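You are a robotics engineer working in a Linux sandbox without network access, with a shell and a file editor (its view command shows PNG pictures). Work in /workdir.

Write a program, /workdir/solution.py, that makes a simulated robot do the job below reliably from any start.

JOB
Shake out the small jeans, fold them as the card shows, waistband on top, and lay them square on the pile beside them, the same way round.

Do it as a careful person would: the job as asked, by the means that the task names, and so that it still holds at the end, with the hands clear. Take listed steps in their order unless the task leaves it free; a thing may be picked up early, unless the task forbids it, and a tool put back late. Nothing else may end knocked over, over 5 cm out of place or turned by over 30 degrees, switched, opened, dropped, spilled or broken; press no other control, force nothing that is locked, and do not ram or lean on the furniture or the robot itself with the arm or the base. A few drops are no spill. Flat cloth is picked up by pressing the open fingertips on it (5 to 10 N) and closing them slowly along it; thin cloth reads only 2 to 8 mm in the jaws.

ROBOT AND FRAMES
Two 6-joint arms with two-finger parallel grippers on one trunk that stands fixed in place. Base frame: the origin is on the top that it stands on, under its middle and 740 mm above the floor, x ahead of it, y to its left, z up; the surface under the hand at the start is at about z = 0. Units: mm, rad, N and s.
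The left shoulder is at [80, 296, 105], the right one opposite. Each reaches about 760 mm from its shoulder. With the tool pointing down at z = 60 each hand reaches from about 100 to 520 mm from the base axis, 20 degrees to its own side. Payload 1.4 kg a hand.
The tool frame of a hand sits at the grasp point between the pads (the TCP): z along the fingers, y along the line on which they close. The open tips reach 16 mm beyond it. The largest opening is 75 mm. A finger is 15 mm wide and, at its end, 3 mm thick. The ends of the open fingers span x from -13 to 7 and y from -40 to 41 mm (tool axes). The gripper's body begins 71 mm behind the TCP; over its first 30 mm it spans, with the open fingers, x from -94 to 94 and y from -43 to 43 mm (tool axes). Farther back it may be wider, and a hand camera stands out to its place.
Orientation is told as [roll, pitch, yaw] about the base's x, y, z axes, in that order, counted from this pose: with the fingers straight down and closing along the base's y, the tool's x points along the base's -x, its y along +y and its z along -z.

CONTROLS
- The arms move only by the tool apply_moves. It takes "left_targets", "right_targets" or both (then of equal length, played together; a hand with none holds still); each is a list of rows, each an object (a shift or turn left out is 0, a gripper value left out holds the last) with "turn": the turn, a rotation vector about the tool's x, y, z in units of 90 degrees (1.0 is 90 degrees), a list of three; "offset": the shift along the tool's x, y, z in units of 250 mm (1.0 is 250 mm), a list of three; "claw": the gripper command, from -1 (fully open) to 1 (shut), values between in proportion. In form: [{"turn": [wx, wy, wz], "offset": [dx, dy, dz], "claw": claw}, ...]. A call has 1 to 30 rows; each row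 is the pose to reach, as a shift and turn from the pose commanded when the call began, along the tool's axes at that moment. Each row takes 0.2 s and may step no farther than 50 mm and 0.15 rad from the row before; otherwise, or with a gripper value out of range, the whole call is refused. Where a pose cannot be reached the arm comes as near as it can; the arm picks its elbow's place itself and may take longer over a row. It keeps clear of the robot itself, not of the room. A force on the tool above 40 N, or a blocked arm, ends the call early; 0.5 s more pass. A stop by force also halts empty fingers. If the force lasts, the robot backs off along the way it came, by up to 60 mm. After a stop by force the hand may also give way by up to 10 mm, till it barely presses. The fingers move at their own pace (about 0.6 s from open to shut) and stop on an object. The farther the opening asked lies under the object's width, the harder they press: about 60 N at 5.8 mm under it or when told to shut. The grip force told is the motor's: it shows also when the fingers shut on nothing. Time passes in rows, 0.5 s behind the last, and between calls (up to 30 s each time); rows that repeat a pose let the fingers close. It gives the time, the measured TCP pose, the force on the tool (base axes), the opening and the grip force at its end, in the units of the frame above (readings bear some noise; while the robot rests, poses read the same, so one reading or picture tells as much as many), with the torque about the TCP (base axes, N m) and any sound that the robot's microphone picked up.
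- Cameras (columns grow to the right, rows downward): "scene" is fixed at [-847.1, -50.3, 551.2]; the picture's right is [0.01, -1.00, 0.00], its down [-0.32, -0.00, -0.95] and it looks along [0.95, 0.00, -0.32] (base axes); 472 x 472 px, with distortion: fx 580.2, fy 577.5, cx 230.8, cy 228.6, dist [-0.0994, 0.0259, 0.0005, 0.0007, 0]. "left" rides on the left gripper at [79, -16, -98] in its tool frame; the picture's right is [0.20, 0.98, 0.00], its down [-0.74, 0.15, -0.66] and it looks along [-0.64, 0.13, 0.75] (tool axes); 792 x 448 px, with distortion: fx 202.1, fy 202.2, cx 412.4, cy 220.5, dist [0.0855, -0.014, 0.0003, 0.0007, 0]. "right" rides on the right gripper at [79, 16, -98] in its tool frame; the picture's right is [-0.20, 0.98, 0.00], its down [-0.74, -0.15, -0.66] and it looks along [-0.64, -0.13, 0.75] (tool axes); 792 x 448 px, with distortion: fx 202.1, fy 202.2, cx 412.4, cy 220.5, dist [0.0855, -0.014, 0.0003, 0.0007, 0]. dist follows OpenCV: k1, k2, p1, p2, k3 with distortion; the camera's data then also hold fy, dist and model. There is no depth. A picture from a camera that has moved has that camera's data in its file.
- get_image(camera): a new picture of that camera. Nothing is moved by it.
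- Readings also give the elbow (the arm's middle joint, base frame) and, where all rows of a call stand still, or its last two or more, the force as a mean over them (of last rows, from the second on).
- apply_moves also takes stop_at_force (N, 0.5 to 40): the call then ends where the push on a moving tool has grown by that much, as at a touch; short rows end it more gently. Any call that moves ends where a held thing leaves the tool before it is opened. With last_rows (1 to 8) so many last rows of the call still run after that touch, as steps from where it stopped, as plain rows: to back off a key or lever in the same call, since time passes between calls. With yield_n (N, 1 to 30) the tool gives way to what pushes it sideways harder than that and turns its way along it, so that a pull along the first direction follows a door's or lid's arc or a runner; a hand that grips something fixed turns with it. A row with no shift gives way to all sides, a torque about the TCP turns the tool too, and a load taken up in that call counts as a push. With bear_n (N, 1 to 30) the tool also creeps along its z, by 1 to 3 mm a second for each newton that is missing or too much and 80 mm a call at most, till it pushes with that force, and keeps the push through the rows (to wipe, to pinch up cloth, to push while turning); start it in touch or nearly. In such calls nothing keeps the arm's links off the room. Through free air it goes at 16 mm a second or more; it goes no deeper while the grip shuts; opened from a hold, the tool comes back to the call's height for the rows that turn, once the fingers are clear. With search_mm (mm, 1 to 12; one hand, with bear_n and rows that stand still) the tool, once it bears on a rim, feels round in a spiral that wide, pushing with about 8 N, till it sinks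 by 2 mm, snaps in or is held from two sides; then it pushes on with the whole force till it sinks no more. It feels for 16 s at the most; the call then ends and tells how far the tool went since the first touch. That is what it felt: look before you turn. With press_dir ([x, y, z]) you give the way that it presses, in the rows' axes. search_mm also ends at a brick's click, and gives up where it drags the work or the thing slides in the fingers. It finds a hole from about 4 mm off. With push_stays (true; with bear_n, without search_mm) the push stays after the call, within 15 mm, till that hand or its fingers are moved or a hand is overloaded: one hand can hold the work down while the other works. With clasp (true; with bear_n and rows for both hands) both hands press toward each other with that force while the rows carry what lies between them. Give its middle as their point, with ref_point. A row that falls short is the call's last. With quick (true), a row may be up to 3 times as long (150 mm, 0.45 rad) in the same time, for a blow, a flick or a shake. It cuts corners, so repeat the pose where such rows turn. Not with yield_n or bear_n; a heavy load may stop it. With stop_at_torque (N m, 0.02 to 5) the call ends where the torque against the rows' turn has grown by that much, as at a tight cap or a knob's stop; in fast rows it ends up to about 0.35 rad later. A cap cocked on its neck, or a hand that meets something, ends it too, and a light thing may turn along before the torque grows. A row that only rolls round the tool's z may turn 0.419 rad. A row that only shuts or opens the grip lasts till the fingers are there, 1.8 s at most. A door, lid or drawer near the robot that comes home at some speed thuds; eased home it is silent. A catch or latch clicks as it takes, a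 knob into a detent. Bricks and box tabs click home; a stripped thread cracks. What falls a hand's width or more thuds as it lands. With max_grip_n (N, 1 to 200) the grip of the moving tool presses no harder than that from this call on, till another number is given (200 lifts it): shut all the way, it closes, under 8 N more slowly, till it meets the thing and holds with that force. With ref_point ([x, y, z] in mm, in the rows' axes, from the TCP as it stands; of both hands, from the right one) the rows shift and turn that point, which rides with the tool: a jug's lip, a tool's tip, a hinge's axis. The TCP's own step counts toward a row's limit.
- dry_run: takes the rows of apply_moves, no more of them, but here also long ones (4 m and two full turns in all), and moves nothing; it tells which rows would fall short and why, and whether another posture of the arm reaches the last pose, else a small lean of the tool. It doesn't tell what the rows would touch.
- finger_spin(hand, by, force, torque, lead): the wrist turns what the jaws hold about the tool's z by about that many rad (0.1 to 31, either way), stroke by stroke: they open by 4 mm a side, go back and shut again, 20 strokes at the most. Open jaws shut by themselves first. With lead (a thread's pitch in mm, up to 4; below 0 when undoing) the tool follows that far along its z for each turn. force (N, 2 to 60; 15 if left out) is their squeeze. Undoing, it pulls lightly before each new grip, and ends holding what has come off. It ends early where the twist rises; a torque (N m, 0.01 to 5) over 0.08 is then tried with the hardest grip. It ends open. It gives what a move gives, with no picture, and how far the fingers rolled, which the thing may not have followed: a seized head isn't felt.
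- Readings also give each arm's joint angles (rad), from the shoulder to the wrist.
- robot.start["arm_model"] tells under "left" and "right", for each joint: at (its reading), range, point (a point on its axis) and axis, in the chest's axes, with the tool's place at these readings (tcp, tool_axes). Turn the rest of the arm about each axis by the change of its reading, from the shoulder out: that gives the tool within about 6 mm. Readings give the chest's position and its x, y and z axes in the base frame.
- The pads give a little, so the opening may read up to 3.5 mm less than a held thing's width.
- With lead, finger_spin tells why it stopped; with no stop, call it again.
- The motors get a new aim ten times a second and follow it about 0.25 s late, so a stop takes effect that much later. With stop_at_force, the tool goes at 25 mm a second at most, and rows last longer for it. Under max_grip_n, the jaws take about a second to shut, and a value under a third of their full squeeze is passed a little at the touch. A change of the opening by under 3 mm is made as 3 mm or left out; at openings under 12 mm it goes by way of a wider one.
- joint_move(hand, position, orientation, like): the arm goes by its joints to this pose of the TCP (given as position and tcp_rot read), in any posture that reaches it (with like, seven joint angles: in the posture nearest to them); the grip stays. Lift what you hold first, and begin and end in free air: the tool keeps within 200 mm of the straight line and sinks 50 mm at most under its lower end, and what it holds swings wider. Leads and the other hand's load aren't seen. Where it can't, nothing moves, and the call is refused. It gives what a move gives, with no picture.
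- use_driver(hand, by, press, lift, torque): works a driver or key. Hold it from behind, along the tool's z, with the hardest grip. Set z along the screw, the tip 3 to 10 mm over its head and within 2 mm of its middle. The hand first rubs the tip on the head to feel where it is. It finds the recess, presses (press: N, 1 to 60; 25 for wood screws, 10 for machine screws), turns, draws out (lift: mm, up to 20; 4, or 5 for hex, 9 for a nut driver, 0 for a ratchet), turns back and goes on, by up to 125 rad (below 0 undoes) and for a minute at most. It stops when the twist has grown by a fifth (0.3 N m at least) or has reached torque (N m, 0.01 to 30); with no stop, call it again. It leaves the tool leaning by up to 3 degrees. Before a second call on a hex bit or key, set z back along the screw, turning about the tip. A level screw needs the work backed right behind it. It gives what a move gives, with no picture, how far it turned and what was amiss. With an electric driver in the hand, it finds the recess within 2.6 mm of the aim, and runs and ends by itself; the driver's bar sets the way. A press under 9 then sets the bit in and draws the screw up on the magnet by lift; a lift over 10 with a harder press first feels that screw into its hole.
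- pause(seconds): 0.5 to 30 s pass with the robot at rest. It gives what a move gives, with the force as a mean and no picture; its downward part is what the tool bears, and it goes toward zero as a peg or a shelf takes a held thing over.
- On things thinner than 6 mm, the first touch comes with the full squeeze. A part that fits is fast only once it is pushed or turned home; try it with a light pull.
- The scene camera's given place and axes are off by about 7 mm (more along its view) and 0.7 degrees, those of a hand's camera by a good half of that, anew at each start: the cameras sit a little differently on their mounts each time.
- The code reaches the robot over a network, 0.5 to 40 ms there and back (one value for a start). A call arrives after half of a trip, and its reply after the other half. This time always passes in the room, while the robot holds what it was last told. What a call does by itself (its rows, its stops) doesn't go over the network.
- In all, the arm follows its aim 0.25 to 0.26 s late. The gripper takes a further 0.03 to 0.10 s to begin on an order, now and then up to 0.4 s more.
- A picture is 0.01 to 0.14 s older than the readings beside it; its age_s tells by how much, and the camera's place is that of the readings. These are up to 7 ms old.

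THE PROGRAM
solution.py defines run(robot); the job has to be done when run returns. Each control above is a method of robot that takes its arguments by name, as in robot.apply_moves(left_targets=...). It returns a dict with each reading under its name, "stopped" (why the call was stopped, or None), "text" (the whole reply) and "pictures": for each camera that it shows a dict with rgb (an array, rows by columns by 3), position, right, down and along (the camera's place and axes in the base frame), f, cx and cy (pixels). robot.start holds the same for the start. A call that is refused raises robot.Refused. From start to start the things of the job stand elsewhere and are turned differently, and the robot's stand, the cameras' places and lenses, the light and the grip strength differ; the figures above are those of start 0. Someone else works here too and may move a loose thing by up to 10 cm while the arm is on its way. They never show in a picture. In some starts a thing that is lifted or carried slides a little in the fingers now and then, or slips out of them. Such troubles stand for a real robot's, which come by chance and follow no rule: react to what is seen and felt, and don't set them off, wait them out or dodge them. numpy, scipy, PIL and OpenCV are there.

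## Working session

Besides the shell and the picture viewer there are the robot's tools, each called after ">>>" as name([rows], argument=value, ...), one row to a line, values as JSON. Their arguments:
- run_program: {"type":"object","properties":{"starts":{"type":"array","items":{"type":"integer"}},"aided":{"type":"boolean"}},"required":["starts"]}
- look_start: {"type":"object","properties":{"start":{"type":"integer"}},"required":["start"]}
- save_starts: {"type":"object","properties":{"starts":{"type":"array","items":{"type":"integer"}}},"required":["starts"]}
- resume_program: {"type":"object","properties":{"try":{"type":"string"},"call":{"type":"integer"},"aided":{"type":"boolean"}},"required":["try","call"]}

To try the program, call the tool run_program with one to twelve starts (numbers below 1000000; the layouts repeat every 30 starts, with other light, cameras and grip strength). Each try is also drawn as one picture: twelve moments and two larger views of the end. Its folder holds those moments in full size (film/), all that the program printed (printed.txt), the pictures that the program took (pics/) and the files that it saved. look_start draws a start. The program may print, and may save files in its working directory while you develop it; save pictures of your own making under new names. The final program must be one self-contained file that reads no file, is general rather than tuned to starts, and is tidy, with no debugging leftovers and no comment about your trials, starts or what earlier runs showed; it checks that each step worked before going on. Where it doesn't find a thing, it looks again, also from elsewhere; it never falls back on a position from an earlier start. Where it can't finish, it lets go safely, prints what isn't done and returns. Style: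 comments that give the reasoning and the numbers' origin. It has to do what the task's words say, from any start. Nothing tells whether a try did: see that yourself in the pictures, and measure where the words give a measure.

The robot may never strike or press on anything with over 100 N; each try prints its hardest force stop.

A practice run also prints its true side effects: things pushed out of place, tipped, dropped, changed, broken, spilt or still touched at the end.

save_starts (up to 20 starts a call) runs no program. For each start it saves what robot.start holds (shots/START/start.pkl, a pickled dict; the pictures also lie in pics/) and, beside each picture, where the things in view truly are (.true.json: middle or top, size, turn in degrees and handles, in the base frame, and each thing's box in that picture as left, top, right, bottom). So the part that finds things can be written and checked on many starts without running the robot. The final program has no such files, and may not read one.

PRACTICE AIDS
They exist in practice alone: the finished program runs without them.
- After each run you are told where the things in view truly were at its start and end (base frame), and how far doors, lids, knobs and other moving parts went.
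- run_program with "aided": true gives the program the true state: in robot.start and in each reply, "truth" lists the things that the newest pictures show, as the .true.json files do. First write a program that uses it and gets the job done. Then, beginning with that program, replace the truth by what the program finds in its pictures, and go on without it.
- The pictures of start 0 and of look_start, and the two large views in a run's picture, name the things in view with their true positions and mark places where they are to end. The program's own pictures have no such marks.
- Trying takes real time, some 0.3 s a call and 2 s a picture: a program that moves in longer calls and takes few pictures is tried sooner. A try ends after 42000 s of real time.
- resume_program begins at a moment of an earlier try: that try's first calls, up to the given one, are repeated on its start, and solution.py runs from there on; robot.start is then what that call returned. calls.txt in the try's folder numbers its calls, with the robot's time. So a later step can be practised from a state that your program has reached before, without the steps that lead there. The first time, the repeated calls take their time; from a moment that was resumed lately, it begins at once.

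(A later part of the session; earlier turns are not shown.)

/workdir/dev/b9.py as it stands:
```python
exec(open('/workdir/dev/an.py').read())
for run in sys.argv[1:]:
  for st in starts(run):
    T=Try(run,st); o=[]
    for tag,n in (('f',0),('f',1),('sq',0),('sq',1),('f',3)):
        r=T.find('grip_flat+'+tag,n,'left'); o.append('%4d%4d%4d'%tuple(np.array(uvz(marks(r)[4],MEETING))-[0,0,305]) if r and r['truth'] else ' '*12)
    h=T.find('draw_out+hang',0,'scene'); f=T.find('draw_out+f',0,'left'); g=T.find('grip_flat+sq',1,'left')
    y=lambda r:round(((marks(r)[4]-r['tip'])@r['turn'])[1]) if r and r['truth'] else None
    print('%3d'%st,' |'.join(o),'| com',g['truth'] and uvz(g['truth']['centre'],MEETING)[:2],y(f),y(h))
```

```bash
cd /workdir; cat fin/g_steps.py
```

```text
# ------------------------------------------------------------------ step 1: looking round
# Postures (see Q_LOW) from which the cameras see the table from 40 cm up, well over the card. They differ in
# every wrist joint, as the calibration needs. The right hand's second one looks down on the table's right end.
RIGHT_VIEWS = [(-0.35, -0.4, 0, -0.22, -0.25, 1.9), (-0.67, 0.48, -0.82, -0.52, -0.63, 1.45),
               (0.19, -0.37, 0.19, -0.15, -0.62, 0.25), (0.5, -0.4, 0, -0.22, -0.25, 1.9)]
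LEFT_VIEWS = [(-0.6, -0.4, 0, -0.22, 0.25, -1.9), (-1.15, -0.4, 0, -0.22, 0.25, -1.9),
              (-1.2, -0.37, 0.19, -0.15, 0.62, -0.25), (-1.25, -0.45, 0, -0.22, -0.25, 1.9)]
LEFT_RAISED = np.array([-0.05, -0.45, -0.2, -0.2, 0, -0.2])
LEFT_WATCHING = (-1.05, -0.57, -0.01, -0.29, 0.05, 2.0)         # beside the card, looking along its foot
LEFT_ASIDE = (-0.58, -0.66, 0.14, -0.34, -0.35, 1.95)           # 9 cm farther off, out of the hanging jeans' way


def leave_wall(left):
    """The left hand starts between the wall and the card's end: it backs out, wrist first, before it rises."""
    out = left.reach(left.tip + TABLE.at(-80, -20, 20), wrist_angles(left.joints) - [0.15, 0, 0])
    try:
        left.follow([np.clip(out, Q_LOW, Q_HIGH), LEFT_RAISED])
    except Trouble:     # it brushed the wall
        left.follow([left.shifted(left.joints, TABLE.at(-30, -40, 20)), LEFT_RAISED])


def calibrated_views(arm, views, known=()):
    pics = [arm.first_picture]
    for nudge in (0.0, 0.1):
        for view in views:
            arm.go(np.array(view) + nudge * np.array([1, 0, -1, 0, 1, 0]))
            pics.append(arm.picture())
        fitted = calibrate(arm, pics, known)
        if fitted is not None:
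            return fitted[1:]
    raise Trouble("the %s hand's camera could not be calibrated" % arm.side)


def survey(left, right):
    """Calibrate both hands and find the card and the pile. Returns the points of the heap."""
    room = right.room
    leave_wall(left)
    near = calibrated_views(right, RIGHT_VIEWS)
    right.go(RIGHT_VIEWS[0])
    pics = near + calibrated_views(left, LEFT_VIEWS, near)
    room.card = find_card(pics) or look_for(right, TABLE.area((150, 600), (250, 350), 130),
                                            lambda pic: find_card(pics + [pic]), "the card")
    left.go(LEFT_WATCHING)

    def sort_out(pic):
        pieces = cloth_in(room, near + [pic])
        if len(pieces) > 1:
            place = pieces[0].mean(0)
            room.pile = find_pile(room, pic, place, pile_top(near, place))
        return max(pieces[1:], key=len) if room.pile else None

    heap = sort_out(near.pop(1))
    return look_for(right, TABLE.area((300, 800), (-150, 150), 0), sort_out, "the pile") if heap is None else heap


def watch(left):
    """A picture of the working place, from the left hand."""
    left.go(LEFT_WATCHING)
    return left.picture()


def look_at_jeans(arm, points, height, read):
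    """A new chart of the jeans that were last seen at these points, their points now, and what read makes of both."""
    def find(pic):
        chart = Chart(pic, height)
        pieces = loose_cloth(arm.room, chart)
        found = read(chart, max(pieces, key=len)) if pieces else None
        return found and (chart, max(pieces, key=len), found)

    middle, long, wide = box(points)
    return look_for(arm, middle.area((-long / 2, long / 2), (-wide / 2, wide / 2), 10), find, "the pair of jeans")


# ------------------------------------------------------------------ step 2: shaking out
def work_axes(room, needed=630):
    """The table's axes, shifted to the left if the pile leaves less than the needed stretch of x free."""
    return TABLE.moved(np.clip(TABLE.of(room.pile.middle.origin)[0] - room.pile.width / 2 - needed, -50, 0), 0)


def hanging(room, x, y, z, towards, rise, weights=(3, 1, 1), slack=6):
    """A knot for the hand that holds one corner of the band, with the jaws one over the other."""
    return Knot(work_axes(room).at(x, y, z), TABLE.pointing(towards, rise, 90), weights, slack)


NIP = 22
ALOFT = (140, 85, 670, 95, 10, 2)       # by a corner, the jeans hang 625 mm long, and the arm sags 25 mm


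def peel(arm, heap):
    """One leg lies folded across the waistband: take it by its tip and lay it back, away from the band.

    Returns where the band's corner should then lie. The distances are those of jeans dropped in this way.
    """
    for _ in range(3):
        chart, heap, axes = look_at_jeans(arm, heap, 8.0, lambda chart, points: heap_axes(points))
        tip = Frame(outermost(heap[axes.of(heap)[0] < 60], axes.moved(0, 0, -66).x, 6), axes.angle)
        # The leg unfolds at 110 degrees, but the arm's base may stand there. 255 mm out it is still slack.
        ends = [axes.moved(25, 10, 110 + off).at(255, 0) for off in sorted(range(-60, 61, 3), key=abs)]
        over, end = axes.at(42, 18), max(ends, key=lambda place: min(length(place - arm.base), 178))
        swing = np.clip(np.degrees(bearing(end - arm.base) - bearing(over - arm.base)), -70, 70)
        back = [Knot(place + z * UP, axes.closing(k * swing), (0.6, 0.1, 0.2), slack) for place, z, k, slack in
                ((over, 300, 0, 10), ((over + end) / 2, 220, 0.5, 15), (end, 85, 1, 10), (end, 150, 1, 15))]
        way = pinch(arm, Grip(tip.moved(-40, 53), 6, FULL_OPEN, 0, 0, FULL_OPEN, 7, np.eye(3)), chart, back)
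        if way is not None and arm.width > 1.5:
            arm.follow(way[:-1], 40)
            let_go(arm, way[-1:], 50, 45)
            return axes.moved(-22, -80, -10)
        if way is not None:
            let_go(arm, way[:2], 50)
    raise Trouble("the upper leg could not be gripped")


def take_corner(arm, corner):
    """Nip the waistband's free corner, where it is folded at the side seam, and hang the jeans from it."""
    def find(pic):
        chart = Chart(pic, 8.0)
        found = find_corner(nearest(loose_cloth(room, chart), corner.origin), corner, (15, 85), 15, 35)
        return found and (chart, found)

    room = arm.room
    aloft = hanging(room, *ALOFT)
    for bite in (NIP, NIP + 3, NIP + 6):       # a deeper bite holds more surely, but puckers the band
        chart, corner = look_for(arm, corner.area((-40, 180), (-30, 90), 5), find, "the waistband")
        turn = np.degrees(corner.angle - TABLE.angle)
        up = [hanging(room, *work_axes(room).of(corner.origin + k * (aloft.tip - corner.origin)), z, towards, rise, 0.4, 11)
              for k, z, towards, rise in ((0.25, 178, turn, -65), (0.65, 455, (turn + 95) / 2, -15))]
        way = pinch(arm, Grip(corner.moved(bite, 14, 180), 4, bite + 24, 1.5, 15, 5.6, 6, HALF_TURN), chart, up + [aloft])
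        if way is not None and arm.width > 1.5:
            return arm.follow(way)
        if way is not None:
            let_go(arm, way[:2], 40)
    raise Trouble("the waistband could not be gripped")


# ------------------------------------------------------------------ step 3: leg on leg
# Two ways to lay the waist out, as knots (see hanging). The jeans are drawn along the table till the band's lower corner,
# 200 mm under the hand, meets it; the hand then draws the band towards the robot, so that this corner trails out flat.
LAYS = [[(220, 115, 480, 110, -10), (380, 130, 350, 110, -45), (520, 130, 235, 120, -70), (505, 20, 170, 120, -70),
         (480, -80, 110, 105, -60), (470, -170, 35, 90, -50)],
        [(200, 105, 480, 60, -10), (350, 120, 340, 50, -50), (480, 135, 200, 60, -80), (430, 40, 150, 70, -75),
         (420, -70, 110, 80, -60), (470, -170, 35, 90, -50)]]
BACK_ALOFT = [(430, -20, 250, 90, -50, 0.5, 10), (300, 60, 480, 85, -10, 0.5, 10), ALOFT]


def free_corner(room, pic):
    """The band's far corner after a lay, unless it is tucked under: then the outline is blunt there."""
    axes = work_axes(room)
    points = nearest(loose_cloth(room, Chart(pic, 9.0)), axes.at(350, 0))
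    points = points[abs(axes.of(points)[0] - 460) < 130]
    if len(points):
        corner = outermost(points, axes.moved(0, 0, 45).x, 2)
        return corner if opening_angle(points, corner) < 118 else None


def spread(arm, lay):
    """Shake the jeans and lay their waist out flat, keeping hold. Returns the place of the band's other corner."""
    room = arm.room
    shake(arm)
    way = arm.plan([hanging(room, *k, 0.5, 11) for k in lay[:2]] + [hanging(room, *k) for k in lay[2:-1]]
                   + [hanging(room, *lay[-1], (10, 2, 2), 3)])
    arm.follow(way[:3], 38)
    arm.follow(way[3:], 32)
    check_hold(arm)
    return free_corner(room, watch(arm.other))


def side_seam(room, pic, guess):
    """The band's lower corner in a picture from just above it, as axes: x down the side seam, y along the band."""
    chart = Chart(pic, 8.0)
    points = Chart.POINTS[ndimage.binary_opening((chart.blue > 0.14) & (chart.light > 0.2), iterations=2) & off_pile(room, chart)]
    near = points[length(points - guess.origin) < 55]
    if len(near) < 30:
        return guess
    guess = Frame(outermost(near, guess.moved(0, 0, -135).x, 3), guess.angle)
    seam = find_corner(points, guess, (8, 50), 12, 22)
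    return seam if seam and abs(seam.angle - guess.angle) < 0.5 else guess


PIN = 19
BOTH_HALVES = 3.5       # half of the band, two layers, reads 3 mm in the jaws; both halves read 4 or more


def join_corners(arm, corner):
    """Lay the held corner on the other one and grip both. Tells whether the jaws hold both.

    Let go, the fold would spring back. So one finger keeps it pinned while the other reaches past the lower corner.
    """
    # As the band is folded over, the lower corner rolls outward by some 25 mm: keep looking at it on the way.
    start = arm.here.tip * [1, 1, 0]
    seam = Frame(corner + TABLE.at(0, 25), bearing(corner - start) + np.radians(85))
    for arc in (((0.15, 75, -25, (8, 0.3, 0.3), 5), (0.55, 105, 0, (8, 0.3, 0.3), 5)),
                ((0.8, 85, 0, (8, 0.3, 0.3), 4), (0.94, 55, 0, (20, 2, 2), 2)), ((0.98, 52, 0, (20, 2, 2), 2),)):
        spot = seam.moved(22, PIN, -85)
        arm.follow(arm.plan([Knot(start + k * (spot.origin - start) + z * UP, TABLE.closing(95 - 20 * k, -tilt), *how)
                             for k, z, tilt, *how in arc]), 30)
        seam = side_seam(arm.room, arm.picture(), seam)
    grip = Grip(seam.moved(22, PIN, -85), 8, 48, 6, 22, 11, 6, np.eye(3))
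    wide = np.r_[np.arange(16, grip.opening - 3, 9.0), grip.opening]
    reach = [(w, jaws(grip, w - 3, tilt=tilt)) for w, tilt in zip(wide, np.linspace(-3, -9, len(wide)))]
    reach += [(grip.opening, jaws(grip, grip.opening, tilt=tilt)) for tilt in (0, None)]
    openings, knots = zip(*reach, *closing(grip))
    q = steer(arm, [jaws(grip, 4, tilt=0), *knots, *lifting(grip)], arm.aim)
    above = arm.shifted(q[0], 24 * UP)
    arm.play(arm.paced([above], 20) + [above])
    pressed = q[1:-2] + touch_down(arm, q[0], grip.force)
    stroke(arm, pressed[:len(reach)], openings, grip.force)
    stroke(arm, pressed[len(reach):], openings[len(reach):], grip.force)
    arm.follow([q[-2:]])
    check_hold(arm)
    return arm.width > BOTH_HALVES


def holding(frame, x, y, z, towards, rise, roll=0, weights=(1, 3, 1), slack=3):
    return Knot(frame.at(x, y, z), frame.pointing(towards, rise, roll), weights, slack)


HOIST = [(445, 130, 400, 75, -10, 0, 0.5, 12), (325, 135, 620, 95, 22, 0, 0.5, 10), (16, 150, 665, 140, 28)]


def hoist(arm):
    """Hang the jeans by the joined corners, so that leg falls on leg. Tells whether both corners stayed in the jaws."""
    arm.other.go(LEFT_ASIDE)
    # The hand first leans away from the pile, so that the wrist unwinds the right way round.
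    away = Knot(arm.here.tip + TABLE.at(-30, -8, 100), TABLE.closing(85, -15) @ turn_about(1, np.radians(-27)), 0.5, 8)
    arm.follow(arm.plan([away] + [holding(TABLE, *k) for k in HOIST]))
    check_hold(arm)
    return arm.width > BOTH_HALVES


def flat(frame, x, y, z, towards=90, rise=0, roll=0, weights=3, slack=3):
    """A knot for the hand that holds the band flat. The angles are the band's; the fingers cross it at 15 degrees."""
    return Knot(frame.at(x, y, z), frame.pointing(towards, rise, roll) @ turn_about(1, np.radians(-15)), weights, slack)


MEETING, MEETING_HEIGHT = TABLE.moved(118, 118, 127), 305.0
LEFT_IN = [(70, 45, -15), (20, -8, -8), (16, -32, -5), (24, -57, -5), (45, -43, -28), (58, -21, -52)]
LEFT_OUT = [(72, 22, -16, -55), (86, 56, -4, -58), (100, 45, 45, -58), (120, 0, 75, -48)]
RIGHT_IN = [(0, 0, 0, 5, -25), (14, 10, -28, 24, -10), (43, 10, -40, 24, -10), (43, 0, -40, 20, -12), (43, 0, -20, 5, -45)]
TO_MEETING = [(30, 150, 600, 140, 20), (150, 140, 530, 140, 10), (250, 130, 400, 140, -5), (200, 120, 320, 155, -15)]


def grip_flat(right, left):
    """Held by its very corner, the band droops and curls. The left hand holds it while the right one takes half of it."""
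    band, z = MEETING, MEETING_HEIGHT
    right.follow(right.plan([holding(TABLE, *k, 0, 1, 8) for k in TO_MEETING] + [holding(band, 0, 0, z, 50, -15, 0, 8, 1)]))
    right.settle()
    way = plan(left, [holding(band, x, 0, z + up, 180, rise, 0, 60, 1) for x, up, rise in LEFT_IN])
    left.play(left.way_to(way[0][-1], FULL_OPEN))
    trim = left.settle()
    left.follow(way[1:4], 25, (trim, trim))
    left.squeeze(0)
    held = left.width > BOTH_HALVES
    if held:
        left.follow(way[4:], 25, (trim, trim))
        way = right.plan([flat(band, x, y, z + up, towards, 5, roll, 20, 1) for x, y, up, towards, roll in RIGHT_IN])
        right.follow(way[:1], 30)
        trim = right.settle(1)
        right.squeeze(FULL_OPEN)
        right.follow(way[1:4], 20, (trim, trim))
        right.squeeze(0)
        if right.width > 12:        # a finger is 15 mm wide: the jaws have caught one of the left hand's
            right.play([(right.aim, 45), right.shifted(right.aim, -6 * band.x - 8 * UP)])
            right.squeeze(0)
    left.squeeze(20 if held else 45)
    left.follow(left.plan([holding(band, x, y, z + up, 180, rise, 0, 2, 2) for x, y, up, rise in LEFT_OUT]), 25)
    if held:
        right.follow(way[4:])
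    left.go(LEFT_ASIDE)
    check_hold(right)
    return held


def halve(arm):
    """Fold the waist side seam on side seam; the hand ends up holding both halves of the band, flat."""
    for lay in 3 * LAYS:
        corner = spread(arm, lay)
        joined = corner is not None and join_corners(arm, corner)
        if joined and hoist(arm) and grip_flat(arm, arm.other):
            return
        arm.follow(arm.plan([hanging(arm.room, *k) for k in BACK_ALOFT[-1 if joined else 0:]]))
    raise Trouble("the corners of the waistband could not be joined")


# ------------------------------------------------------------------ step 4: the first fold of three
def lane_in(room):
    """Axes for drawing the jeans out: from beside the mast, past the card, to where the fold will lie, short of the pile."""
    axes = work_axes(room, 570)
    clear = -room.card.foot.of(axes.at(430, 0))[1]
    middle = np.clip(clear - 88, 108, 150)
    start, band = axes.at(26, min(middle + 30, 150)), axes.at(300, middle)
    axes = Frame(start, bearing(band - start))
    return axes, min(axes.of(room.pile.middle.origin)[0] - room.pile.width / 2 - 75, 515)


RAISE = [(0.8, 400, 90, -10, -25, 0.5, 12), (0.5, 620, 90, 5, -45, 0.5, 10), (0, 650, 85, 9, -45, 10)]
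DRAG = [(0.01, 590, 85, 5, -45), (0.3, 555, 85, 3, -45), (0.4, 520, 85, 0, -40), (0.58, 450, 90, 0, -30),
        (0.8, 355, 90, 0, -20), (0.95, 260, 90, 0, -15), (1, 195, 90, 0, -15)]
FOLD_BACK = [(480, 92, 145, 90, 0, -20), (415, 100, 150, 90, -5, -35), (338, 112, 135, 90, -12, -55), (276, 124, 100, 90, -18, -78),
             (251, 121, 70, 90, -22, -90, 3, 1.5), (239, 106, 46, 90, -28, -90, 3, 1.5), (235, 86, 28, 90, -32, -90, 3, 1.5)]


PINCH_ROOM = 285
HEM, KNEE = 104, 112
FIRST_TURN = 0


def find_legs(room, pic, lane):
    """The corner of the hems at the side seam, as axes along the legs; how wide both legs lie together; and how much
    farther from the robot the lower leg lies than the upper one."""
    points = nearest(loose_cloth(room, Chart(pic, 6.0)), lane.at(200, -45))
    if not len(points):
        return None, np.inf, 0.0
    legs, marks = lane, np.arange(70, 270, 10)      # the side seam is straight from the hem, which may curl, to the thigh
    for _ in range(2):
        legs = legs.moved(np.percentile(legs.of(points)[0], 0.2), 0)
        x, y = legs.of(points)
        slope, offset = np.polyfit(marks, [y[abs(x - mark) < 3].min(initial=y.max()) for mark in marks], 1)
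        legs = legs.moved(0, offset, np.degrees(np.arctan(slope)))
    x, y = legs.of(points)
    if abs(legs.angle - lane.angle) > 0.4:
        return None, np.inf, 0.0
    width = np.ptp(np.percentile(y[x < 200], [0.3, 99.7]))
    upper = np.clip(y[x < x.min() + 14].max() - HEM, 0, width - KNEE)       # the upper leg's hem lies out beyond the other
    return legs, width, width - KNEE - 2 * upper


def wanted_shift(room, legs):
    """How much nearer the card the legs should lie: the last pinch needs room before the arm's base."""
    needed = (PINCH_ROOM + 15 - legs.at(180, 80)[0]) / legs.y[0]
    x, y = room.card.foot.of(legs.at([0, 180, 400], [110, 160, 155]))       # the far edge, once the waist is laid back
    return min(max(needed, 0), -y[abs(x) < room.card.half].max(initial=-60))


def draw_out(arm):
    """Hang the halved jeans, shake them, and draw them out along the lane, hems first, till leg lies on leg."""
    def along_lane(path):
        return arm.plan([flat(lane, share * run, shift, z, towards + turn, *rest) for share, z, towards, *rest in path])

    (lane, run), turn = lane_in(arm.room), FIRST_TURN
    shift = np.clip(wanted_shift(arm.room, lane.moved(75, -85, -7)), 0, 45)      # the side seam trails 85 mm beside the hand
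    arm.follow(along_lane(RAISE[-1:]))
    for leeway in (0, 3, 8, 14, 24, 45):
        shake(arm)
        way = along_lane(DRAG)
        trim = arm.settle(1)
        arm.follow(way, 36, (trim, 0.5 * trim))
        check_hold(arm)
        legs, width, apart = find_legs(arm.room, watch(arm.other), lane)
        if width < 175:
            before, shift = shift, np.clip(shift + wanted_shift(arm.room, legs), -25, 55)
            if width < KNEE + 20 + leeway and abs(shift - before) < 16 + 2 * leeway:
                return legs, 0.5 * trim
        turn = np.clip(turn + 0.7 * apart, -25, 25)
        arm.other.go(LEFT_ASIDE)
        arm.follow(along_lane(RAISE))
    raise Trouble("the legs would not lie on each other")


def fold_waist_back(arm, legs, trim):
    """Lay the waist back over the legs and let go of it."""
    way = arm.plan([flat(legs, *k) for k in FOLD_BACK])
    arm.follow(way[:4], 32, (trim, 0.4 * trim))
    arm.follow(way[4:], 25, (0.4 * trim, 0.3 * trim))
    check_hold(arm)
    let_go(arm, arm.plan(backing_off(arm.here)), 26)


# ------------------------------------------------------------------ step 5: the second fold, onto the pile
BITE = 35
ONTO_PILE = [(-208, 1, 245, 25), (-205, 1, 188, 35), (-175, 0.85, 155, 40), (-115, 0.55, 122, 45), (-58, 0.3, 90, 50),
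             (-18, 0.1, 55, 58), (0, 0, 22, 60)]


def over_pile(arm):
    """A picture from above the pile. The calibration has seen this posture, so it is truer than any other."""
    arm.play(arm.way_to(RIGHT_VIEWS[1], PEEK, 140.0))
    return arm.picture()


def look_at_pile(arm):
    def find(pic):
        return find_pile(arm.room, pic, pile.middle.origin, pile.top)

    pile = arm.room.pile
    return find(over_pile(arm)) or look_for(arm, pile.middle.area((-150, 150), (-125, 125), pile.top), find, "the pile")


def lay_on_pile(arm, legs):
    """Pinch the band with the legs under it, and lay the packet on the pile, fold first; the hems tuck under."""
    room = arm.room
    pile = room.pile = look_at_pile(arm)
    points = legs.area((0, 420), (0, 170), 0)
    for bite in (BITE, BITE + 5, BITE + 10):
        chart, points, band = look_at_jeans(arm, points, 20.0, lambda chart, points: find_band(chart, points, legs.x))
        spot = band.moved(bite, 0, 180)
        # The hand must lean to reach the pile, but within 30 cm of the arm's base its camera would then meet that.
        leaning = np.interp(band.origin[0], (PINCH_ROOM - 30, PINCH_ROOM - 5), (20, 40))
        lean, swing = turn_about(1, -np.radians(leaning)), 1.1 * (34 - leaning)
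        end = pile.middle.moved((band.of(points)[0].max() - bite) / 2 + 16, 10)
        turn = (np.degrees(end.angle - spot.angle) + 180) % 360 - 180
        knots = [Knot(spot.at(x, 0, z), spot.closing(k * turn, -tilt) @ lean, weights, 6) for x, z, k, tilt, weights in
                 ((-47, 130, 0, 20, (1, 4, 1)), (-142, 225, 0.15, 0, (1, 4, 1)), (-222, 325, 0.5, 0, (0.3, 2, 0.3)))]
        knots += [Knot(end.at(x, k * swing, pile.top + 8 + z), end.closing(0, -tilt) @ lean,
                       *(((1, 4, 1), 2) if z > 60 else (3, 1.5))) for x, k, z, tilt in ONTO_PILE]
        way = pinch(arm, Grip(spot, 20, FULL_OPEN, 12, 15, 22, 9, lean), chart, knots + backing_off(knots[-1]))
        if way is not None and arm.width > 9.5:
            arm.follow(way[:6], 32)
            check_hold(arm)
            trim = arm.settle(1)
            arm.follow(way[6:-3], 24, (trim, 0.3 * trim))
            return let_go(arm, way[-3:], 42, 25)
        if way is not None:
            let_go(arm, way[:2], 60)
    raise Trouble("the folded jeans could not be gripped")


PATS = [(-35, -55), (-80, -45), (-80, 45), (30, -45), (60, 25), (98, 25)]


def smooth_down(arm):
    """Pat down the fold, which stands open in a loop, and the band's ends, which the pinch has lifted."""
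    pile = arm.room.pile
    turn = pile.middle.closing(0) @ turn_about(1, np.radians(-35))
    way = plan(arm, [Knot(pile.middle.at(x, y, pile.top + z), turn, 0.5, 1) for x, y in PATS for z in (85, 30, 85)])
    arm.play(arm.way_to(way[0][-1], 25, pile.top + 70))
    for over, down, up in zip(way[::3], way[1::3], way[2::3]):
        arm.play(arm.paced([over]) + [over[-1], (over[-1] + down[-1]) / 2, down[-1]] + [arm.pressing(down[-1], 6)] * 3
                 + [down[-1], up[-1]])


def slide(arm, packet, goal):
    """Press the open fingers on the middle of the packet and slide it to other axes."""
    top = arm.room.pile.top
    way = plan(arm, [Knot(axes.at(10, 0, top + z), axes.closing(0) @ turn_about(1, np.radians(-35)), (1, 30, 1), 1)
                     for axes, z in ((packet, 85), (packet, 32), (goal, 32), (goal, 85))])
    over, start, end = (leg[-1] for leg in way[:3])
    arm.play(arm.way_to(over, 70, top + 70) + [arm.shifted(start, 25 * UP)])
    touch_down(arm, start, SLIDE_FORCE)
    wanted = arm.joints + end - start
    for _ in range(3):      # the soft joints first give way by as much as the packet should move
        arm.play(arm.paced([arm.aim + 0.9 * (wanted - arm.joints)], 6))
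    arm.play([arm.joints] * 2 + arm.paced([arm.shifted(arm.joints, 55 * UP)], 20))


SLIDE_FORCE = 4


def inspect(arm):
    """Check that all of the jeans lie on the pile, and none of them over its edges."""
    room, pile = arm.room, arm.room.pile
    pic = over_pile(arm)
    denim = Chart(pic, pile.top + 8).denim & Chart(pic, pile.top + 45).denim       # its underside and its top, as in find_pile
    x, y = pile.middle.of(nearest(patches(room, denim), pile.middle.origin))
    over = np.percentile(np.maximum(abs(x) - pile.length / 2, abs(y) - pile.width / 2), 99.9) if len(x) else np.inf
    if over > 15:
        raise Trouble("the jeans stick out from the pile by %.0f mm" % over)


# ------------------------------------------------------------------ the job
def give_up(left, right):
    """Lower what the right hand holds to the table, let go, and draw both hands clear."""
    def put_down():
        if right.opening < 1 and right.width > 1.2 and right.tip[2] > 130:
            right.follow(right.plan([Knot(TABLE.at(400, 110, 90), TABLE.pointing(60, -60), 0.2, 15)]), 30)

    for step in (lambda: left.squeeze(45), lambda: left.go(LEFT_ASIDE), put_down, lambda: right.squeeze(45),
                 lambda: right.follow(right.plan(backing_off(right.here))), lambda: right.go(RIGHT_VIEWS[0])):
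        try:
            step()
        except (Trouble, right.robot.Refused) as trouble:
            print("While letting go:", trouble)


def run(robot):
    room = Room()
    left, right = Arm(robot, room, "left"), Arm(robot, room, "right")
    left.other, right.other = right, left
    to_do = ["shaken out", "folded", "laid square on the pile"]
    try:
        take_corner(right, peel(right, survey(left, right)))
        to_do.pop(0)
        halve(right)
        legs, trim = draw_out(right)
        fold_waist_back(right, legs, trim)
        lay_on_pile(right, legs)
        to_do.pop(0)
        smooth_down(right)
        inspect(right)
    except (Trouble, robot.Refused) as trouble:
        print("Not done: the jeans are not %s; %s." % (", nor ".join(to_do), trouble))
        give_up(left, right)
```

```bash
cd /workdir; python dev/b9.py 042; for d in runs/042_*; do echo $d; grep -h -E "TURN|PACKET|GOAL|find_legs" $d/log.txt | cut -c1-200; cat $d/printed.txt | tail -3; done
```

```text
 48   56 -61 -70 | 101  -9   1 | 101 -10   1 | 101  -9   1 |  75  66 -59 | com [22, -2] 80 80
 86   64 -31 -69 | 105   8  10 | 107   8   9 | 108   9   8 |  52  75 -77 | com [17, -7] 90 90
119   67 -34 -51 | 101  -1  18 | 101  -1  18 | 101   0  18 |  65  77 -53 | com [8, -4] 73 72
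126   54 -57 -45 |  76 -12  -2 |  77 -11  -2 |  78 -10  -3 |  73  67 -48 | com [22, -4] 73 76
147   30 -69 -45 |  71 -13  -7 |  74 -12  -9 |  75 -12  -9 |  95  32  -8 | com [39, -1] 36 46
159   52 -59 -67 |  86 -25   2 |  87 -23   1 |  88 -23   0 | 105  36 -17 | com [15, -13] 28 32
165   53 -62 -64 |  92 -18   1 |  92 -18   1 |  93 -17   0 |  92  59 -45 | com [13, -9] 71 71
200   68 -50 -60 | 103  -6  12 | 106  -4  13 | 107  -3  12 |  69  69 -64 | com [18, -2] 86 84
221   71 -31 -64 |  96  -4  21 |  98  -2  20 |  98  -1  20 |  89  59 -33 | com [25, -8] 60 60
250   61 -48 -66 | 105 -10   2 | 105 -11   3 | 105  -9   4 |  88  61 -42 | com [20, -5] 66 65
287   66 -32 -47 |  87  -1  23 |  87  -1  23 |  87   1  22 |  69  66 -25 | com [16, -10] 49 50
294   75  24 -69 | 109  -6  12 | 110  -6  12 | 111  -4  12 |  72  71 -66 | com [18, -7] 93 93
runs/042_start119
SEE find_legs (F[97, 64]@-6 133 21.3)
TURN 0 133 21.3
SEE find_legs (F[141, 71]@-8 134 21.9)
TURN 20 134 21.9
SEE find_legs (F[85, 78]@-7 130 18.1)
TURN -20 130 18.1
SEE find_legs (F[113, 70]@-8 127 10.1)
PACKET [5, 5, 0] [([2, 0, 64], -45.0), ([-7, 4, 39], -44.0), ([3, -1, 13], -46.0)]
GOAL [35, 5, 0]
PACKET [12, 4, -1] [([2, 0, 64], -45.0), ([-7, 4, 39], -44.0), ([3, -1, 13], -46.0)]
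GOAL [12, 4, 24]
PACKET [10, 7, -1] [([2, 0, 64], -45.0), ([-7, 4, 39], -44.0), ([3, -1, 13], -46.0)]
runs/042_start126
SEE find_legs (F[91, 121]@-12 116 -4.44)
TURN 0 116 -4.44
SEE find_legs (F[84, 128]@-16 115 -3.21)
TURN -20 115 -3.21
SEE find_legs (F[97, 111]@-15 113 -0.725)
TURN 20 113 -0.725
SEE find_legs (F[112, 95]@-13 122 6.35)
PACKET [1, 4, 2] [([2, 0, 64], -45.0), ([-7, 5, 39], -44.0), ([3, 0, 13], -46.0)]
GOAL [0, 36, 2]
PACKET [1, 8, 2] [([2, 0, 64], -45.0), ([-7, 5, 39], -44.0), ([3, 0, 13], -46.0)]
GOAL [2, -24, 2]
PACKET [1, 0, 1] [([2, 0, 64], -45.0), ([-7, 5, 39], -44.0), ([3, 0, 13], -46.0)]
runs/042_start147
SEE find_legs (F[113, 115]@-10 123 -10.5)
TURN 0 123 -10.5
SEE find_legs (F[116, 121]@-10 118 -6.39)
TURN -20 118 -6.39
SEE find_legs (F[127, 123]@-13 113 -1.35)
TURN 20 113 -1.35
SEE find_legs (F[128, 122]@-13 114 -1.72)
SEE find_legs (F[123, 95]@-14 114 -1.85)
PACKET [2, 0, 0] [([4, 2, 64], -45.0), ([-5, 7, 39], -44.0), ([5, 1, 13], -46.0)]
GOAL [2, 32, 0]
PACKET [3, 3, 1] [([4, 2, 64], -45.0), ([-5, 7, 39], -44.0), ([5, 1, 13], -46.0)]
GOAL [4, -29, 1]
PACKET [2, -5, -1] [([4, 2, 64], -45.0), ([-5, 7, 39], -44.0), ([5, 1, 13], -46.0)]
runs/042_start159
SEE find_legs (F[148, 87]@-12 157 22.9)
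TURN 0 157 22.9
SEE find_legs (F[136, 103]@-10 130 -17.6)
TURN 20 130 -17.6
SEE find_legs (F[108, 99]@-11 139 6.41)
TURN -20 139 6.41
SEE find_legs (F[134, 101]@-9 125 -12.9)
PACKET [-3, 6, -3] [([2, 2, 64], -45.0), ([-7, 7, 39], -44.0), ([3, 1, 13], -46.0)]
GOAL [-1, 38, -3]
PACKET [-2, 8, -1] [([2, 2, 64], -45.0), ([-7, 7, 39], -44.0), ([3, 1, 13], -46.0)]
GOAL [-2, -24, -1]
PACKET [-3, 8, -2] [([2, 2, 64], -45.0), ([-7, 7, 39], -44.0), ([3, 1, 13], -46.0)]
runs/042_start165
SEE find_legs (F[86, 74]@-11 142 -30.2)
TURN 0 142 -30.2
SEE find_legs (F[117, 73]@-13 141 -29.2)
TURN 20 141 -29.2
SEE find_legs (F[83, 77]@-13 147 -34.9)
TURN -20 147 -34.9
SEE find_legs (F[115, 74]@-13 145 -33)
SEE find_legs (F[73, 78]@-11 153 -40.9)
SEE find_legs (F[80, 89]@-11 146 -34.5)
SEE find_legs (F[80, 84]@-12 147 -35.2)
SEE find_legs (F[76, 87]@-11 147 -35.2)
PACKET [-3, 6, -2] [([2, 4, 64], -45.0), ([-7, 9, 39], -44.0), ([3, 3, 13], -46.0)]
GOAL [-1, 38, -2]
PACKET [-4, 7, -1] [([2, 4, 64], -45.0), ([-7, 9, 39], -44.0), ([3, 3, 13], -46.0)]
GOAL [-5, -25, -1]
PACKET [-4, 3, -3] [([2, 4, 64], -45.0), ([-7, 9, 39], -44.0), ([3, 3, 13], -46.0)]
runs/042_start200
SEE find_legs (F[111, 71]@-5 156 -17)
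TURN 0 156 -17
SEE find_legs (F[95, 82]@-9 137 -24.6)
TURN -20 137 -24.6
SEE find_legs (F[134, 110]@-15 119 -6.73)
TURN 20 119 -6.73
SEE find_legs (F[131, 111]@-17 119 -6.64)
PACKET [0, 7, 4] [([3, 3, 64], -45.0), ([-5, 7, 39], -44.0), ([5, 2, 13], -46.0)]
GOAL [30, 9, 4]
PACKET [3, 6, 3] [([3, 3, 64], -45.0), ([-5, 7, 39], -44.0), ([5, 2, 13], -46.0)]
GOAL [3, 6, 28]
PACKET [3, 9, 4] [([3, 3, 64], -45.0), ([-5, 7, 39], -44.0), ([5, 2, 13], -46.0)]
runs/042_start221
SEE find_legs (F[130, 112]@-18 121 6.47)
TURN 0 121 6.47
SEE find_legs (F[111, 106]@-15 113 0.544)
TURN 20 113 0.544
SEE find_legs (F[112, 113]@-15 116 0.828)
TURN -20 116 0.828
SEE find_legs (F[112, 105]@-14 112 -0.39)
PACKET [6, 0, 4] [([2, 3, 64], -45.0), ([-7, 8, 39], -44.0), ([3, 2, 13], -46.0)]
GOAL [36, 2, 4]
PACKET [14, -3, 4] [([2, 3, 64], -45.0), ([-7, 8, 39], -44.0), ([3, 2, 13], -46.0)]
GOAL [14, -3, 29]
PACKET [12, -1, 3] [([2, 3, 64], -45.0), ([-7, 8, 39], -44.0), ([3, 2, 13], -46.0)]
runs/042_start250
SEE find_legs (F[106, 56]@-5 124 -2.95)
TURN 0 124 -2.95
SEE find_legs (F[76, 62]@-6 125 1.49)
TURN -20 125 1.49
SEE find_legs (F[133, 66]@-10 130 15.2)
TURN 20 130 15.2
SEE find_legs (F[89, 56]@-6 128 8.76)
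SEE find_legs (F[87, 85]@-6 128 7.83)
PACKET [-8, 3, 0] [([2, 2, 64], -45.0), ([-7, 7, 39], -44.0), ([3, 1, 13], -46.0)]
GOAL [-8, 35, 0]
PACKET [-9, 6, 0] [([2, 2, 64], -45.0), ([-7, 7, 39], -44.0), ([3, 1, 13], -46.0)]
GOAL [-9, -26, 0]
PACKET [-9, -2, -2] [([2, 2, 64], -45.0), ([-7, 7, 39], -44.0), ([3, 1, 13], -46.0)]
runs/042_start287
SEE find_legs (F[86, 101]@-11 119 1.92)
TURN 0 119 1.92
SEE find_legs (F[107, 107]@-14 125 12.8)
TURN 20 125 12.8
SEE find_legs (F[87, 101]@-10 118 0.65)
TURN -20 118 0.65
SEE find_legs (F[96, 101]@-10 119 1.53)
PACKET [-8, 2, 4] [([5, 1, 64], -45.0), ([-4, 6, 39], -44.0), ([6, 0, 13], -46.0)]
GOAL [-10, 34, 4]
PACKET [-10, 6, -1] [([5, 1, 64], -45.0), ([-4, 6, 39], -44.0), ([6, 0, 13], -46.0)]
GOAL [-10, -26, -1]
PACKET [-9, 0, 3] [([5, 1, 64], -45.0), ([-4, 6, 39], -44.0), ([6, 0, 13], -46.0)]
runs/042_start294
SEE find_legs (F[95, 124]@-14 123 -5.08)
TURN 0 123 -5.08
SEE find_legs (F[111, 125]@-16 124 -4.1)
TURN 20 124 -4.1
SEE find_legs (F[101, 114]@-13 122 -8.6)
TURN -20 122 -8.6
SEE find_legs (F[102, 108]@-11 124 -4.26)
SEE find_legs (F[112, 78]@-10 127 -4.52)
PACKET [-2, 5, -5] [([1, 1, 64], -45.0), ([-8, 6, 39], -44.0), ([2, 0, 13], -46.0)]
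GOAL [1, 37, -5]
PACKET [-1, 8, -4] [([1, 1, 64], -45.0), ([-8, 6, 39], -44.0), ([2, 0, 13], -46.0)]
GOAL [-3, -24, -4]
PACKET [-3, 2, -5] [([1, 1, 64], -45.0), ([-8, 6, 39], -44.0), ([2, 0, 13], -46.0)]
runs/042_start48
SEE find_legs (F[146, 61]@-5 117 -5.34)
TURN 0 117 -5.34
SEE find_legs (F[136, 59]@-8 127 -0.0406)
TURN 20 127 -0.0406
SEE find_legs (F[110, 56]@-5 129 2.23)
TURN -20 129 2.23
SEE find_legs (F[117, 57]@-5 132 11.1)
SEE find_legs (F[123, 61]@-5 134 21.3)
PACKET [8, 9, -5] [([1, 4, 64], -45.0), ([-8, 9, 39], -44.0), ([2, 4, 13], -46.0)]
GOAL [11, 41, -5]
PACKET [8, 7, -4] [([1, 4, 64], -45.0), ([-8, 9, 39], -44.0), ([2, 4, 13], -46.0)]
GOAL [6, -25, -4]
PACKET [9, 7, -5] [([1, 4, 64], -45.0), ([-8, 9, 39], -44.0), ([2, 4, 13], -46.0)]
runs/042_start86
SEE find_legs (F[102, 77]@-7 134 12.3)
TURN 0 134 12.3
SEE find_legs (F[98, 63]@-5 131 9.13)
TURN -20 131 9.13
SEE find_legs (F[118, 81]@-7 134 12)
TURN 20 134 12
SEE find_legs (F[96, 64]@-6 131 3.12)
PACKET [0, -8, 3] [([7, 0, 64], -45.0), ([-3, 4, 39], -44.0), ([7, -1, 13], -46.0)]
GOAL [30, -7, 3]
PACKET [11, -12, 1] [([7, 0, 64], -45.0), ([-3, 4, 39], -44.0), ([7, -1, 13], -46.0)]
GOAL [11, -12, 26]
PACKET [10, -9, 0] [([7, 0, 64], -45.0), ([-3, 4, 39], -44.0), ([7, -1, 13], -46.0)]
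```

```bash
cd /workdir; python dev/z2.py 042; cat dev/an.py; cat dev/b6.py; cat dev/z2.py
```

```text
import sys,os,glob,pickle,re
for f in sorted(glob.glob('/workdir/fin/*.py')): exec(open(f).read())
np.set_printoptions(precision=1,suppress=True,linewidth=200)
def I(*v): return np.round(np.hstack(v)).astype(int).tolist()
def uvz(p,F=TABLE): p=np.r_[p,0][:3]; return I(*F.of(p),p[2])
def starts(run): return sorted(int(d.split('start')[-1]) for d in glob.glob(f'/workdir/runs/{run}_start*'))
class Try:
    def __init__(s,run,st):
        s.d=f'/workdir/runs/{run}_start{st}'; s.st=st; s.rec,cal=pickle.load(open(s.d+'/rec.pkl','rb')); s.arms={}
        for k,v in cal.items(): a=s.arms[k]=Linkage(k); a.bias,a.shift,a.mount=v
        fs={c:sorted(glob.glob(f'{s.d}/pics/*_{c}.png'))[1:] for c in('left','right','scene')}
        for r in s.rec: r['file']=fs[r['side']].pop(0) if fs[r['side']] else None
        s.log=open(s.d+'/log.txt').read().split('\n'); s.room=Room()
        c=s.frame('find_card'); s.room.card=Card(c,230.) if c else s.room.card
        L=int(st)%30; s.pile=Frame([459,-445.] if L==0 else [529,-516.] if L in(8,12,20) else [494,-481.],np.pi/4); s.room.pile=Pile(s.pile,236,184,69)
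    def frame(s,name,n=-1):
        m=[re.search(r'F\[(-?\d+), (-?\d+)\]@(-?[\d.]+)',l) for l in s.log if l.startswith('SEE '+name)]; m=[k for k in m if k]
        return TABLE.moved(*map(float,m[n].groups())) if m else None
    def find(s,tag,n=-1,cam=None):
        R=[r for r in s.rec if re.fullmatch(tag.replace('+','\\+'),r['tag']) and cam in(None,r['side'])]
        return R[n] if -len(R)<=n<len(R) else None
    def pic(s,r):
        p=dict(r,rgb=cv2.imread(r['file'])[:,:,::-1].copy())
        return p if r['side']=='scene' else corrected(s.arms[r['side']],p,0.,0.,s.arms[r['side']].mount)
def project(p,P): return pixels(p,(P-p['position'])@axes_of(p).T).astype(np.float32)
COL=[(0,255,0),(255,255,0),(0,0,255),(255,0,255),(0,255,255)]
def marks(r): t=r['truth']; return [np.array(k) for k in t['own_corners']+[t['neck']]] if t else []
def view(p,F,xs,ys,z,S=1.,g=1.3,mark=True):
    a,b=np.meshgrid(np.arange(*xs,1/S),np.arange(ys[1],ys[0],-1/S)); im=cv2.convertScaleAbs(cv2.remap(p['rgb'][:,:,::-1],project(p,F.at(a,b,z)),None,cv2.INTER_CUBIC),alpha=g)
    for k,c in zip(marks(p) if mark else [],COL): x,y=F.of(k); cv2.circle(im,(int((x-xs[0])*S),int((ys[1]-y)*S)),2,c,-1)
    return im
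def zoom(p,at,wh=(300,300),S=1.,g=1.3):
    d=at-p['position']; d/=length(d); x=np.cross(d,UP); x/=length(x); y=np.cross(d,x)
    a,b=np.meshgrid(np.arange(-wh[0]/2,wh[0]/2,1/S),np.arange(-wh[1]/2,wh[1]/2,1/S)); return cv2.convertScaleAbs(cv2.remap(p['rgb'][:,:,::-1],project(p,at+a[...,None]*x+b[...,None]*y),None,cv2.INTER_CUBIC),alpha=g)
def sheet(ims,k,name='a'):
    for im,t in ims: cv2.putText(im,str(t),(3,13),0,.45,(0,0,255),1)
    ims=[i for i,_ in ims]; ims+=[ims[0]*0]*(-len(ims)%k); cv2.imwrite(f'/workdir/tmp/{name}.png',np.vstack([np.hstack(ims[i:i+k]) for i in range(0,len(ims),k)]))
# slide tests
exec(open('/workdir/dev/an.py').read())
ims=[]
for st in starts(sys.argv[1]):
    T=Try(sys.argv[1],st); P=T.pile
    R=[r for r in T.rec if r['tag']=='after_run' and r['side']=='right']
    pk=[eval(l[7:l.index(']')+1]) for l in T.log if l.startswith('PACKET')]; go=[eval(l[5:]) for l in T.log if l.startswith('GOAL')]
    com=np.array([uvz(r['truth']['centre'],P)[:2] for r in R]); pk=np.array(pk)
    print('%3d F%d'%(st,[2,4,6][st//30%12%3]),pk[0],com[0],' | '.join('%s>%s %s'%(np.array(g)-pk[i],pk[i+1]-pk[i],com[i+1]-com[i]) for i,g in enumerate(go)).replace('  ',' '),I([r['truth']['top_z'] for r in R]))
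    for i in (0,1,5):
        im=view(T.pic(R[i]),P.moved(0,0,180),(-150,150),(-125,125),105,.85); cv2.rectangle(im,I(32*.85,40*.85),I(268*.85,210*.85),(0,255,255),1); ims.append((im,'%d.%d'%(st,i)))
sheet(ims,6)
# z2.py RUN [starts]: fold state + end state sheets
exec(open('/workdir/dev/an.py').read())
run=sys.argv[1]; ims=[]; S=float(os.environ.get('S',.62))
for st in sys.argv[2:] or starts(run):
    T=Try(run,st); r=T.find('lay_on_pile.look_at_jeans',0); e=T.find('(after_run|inspect.*)',-1,'right')
    if r is None: continue
    a=view(T.pic(r),T.frame('find_legs'),(-25,445),(-65,215),20,S)
    b=view(T.pic(e or r),T.pile.moved(0,0,180),(-165,165),(-140,140),102,S); cv2.rectangle(b,I(47*S,55*S),I(283*S,225*S),(0,255,255),1)
    ims.append((np.hstack([a,b]),st))
sheet(ims,3)
```

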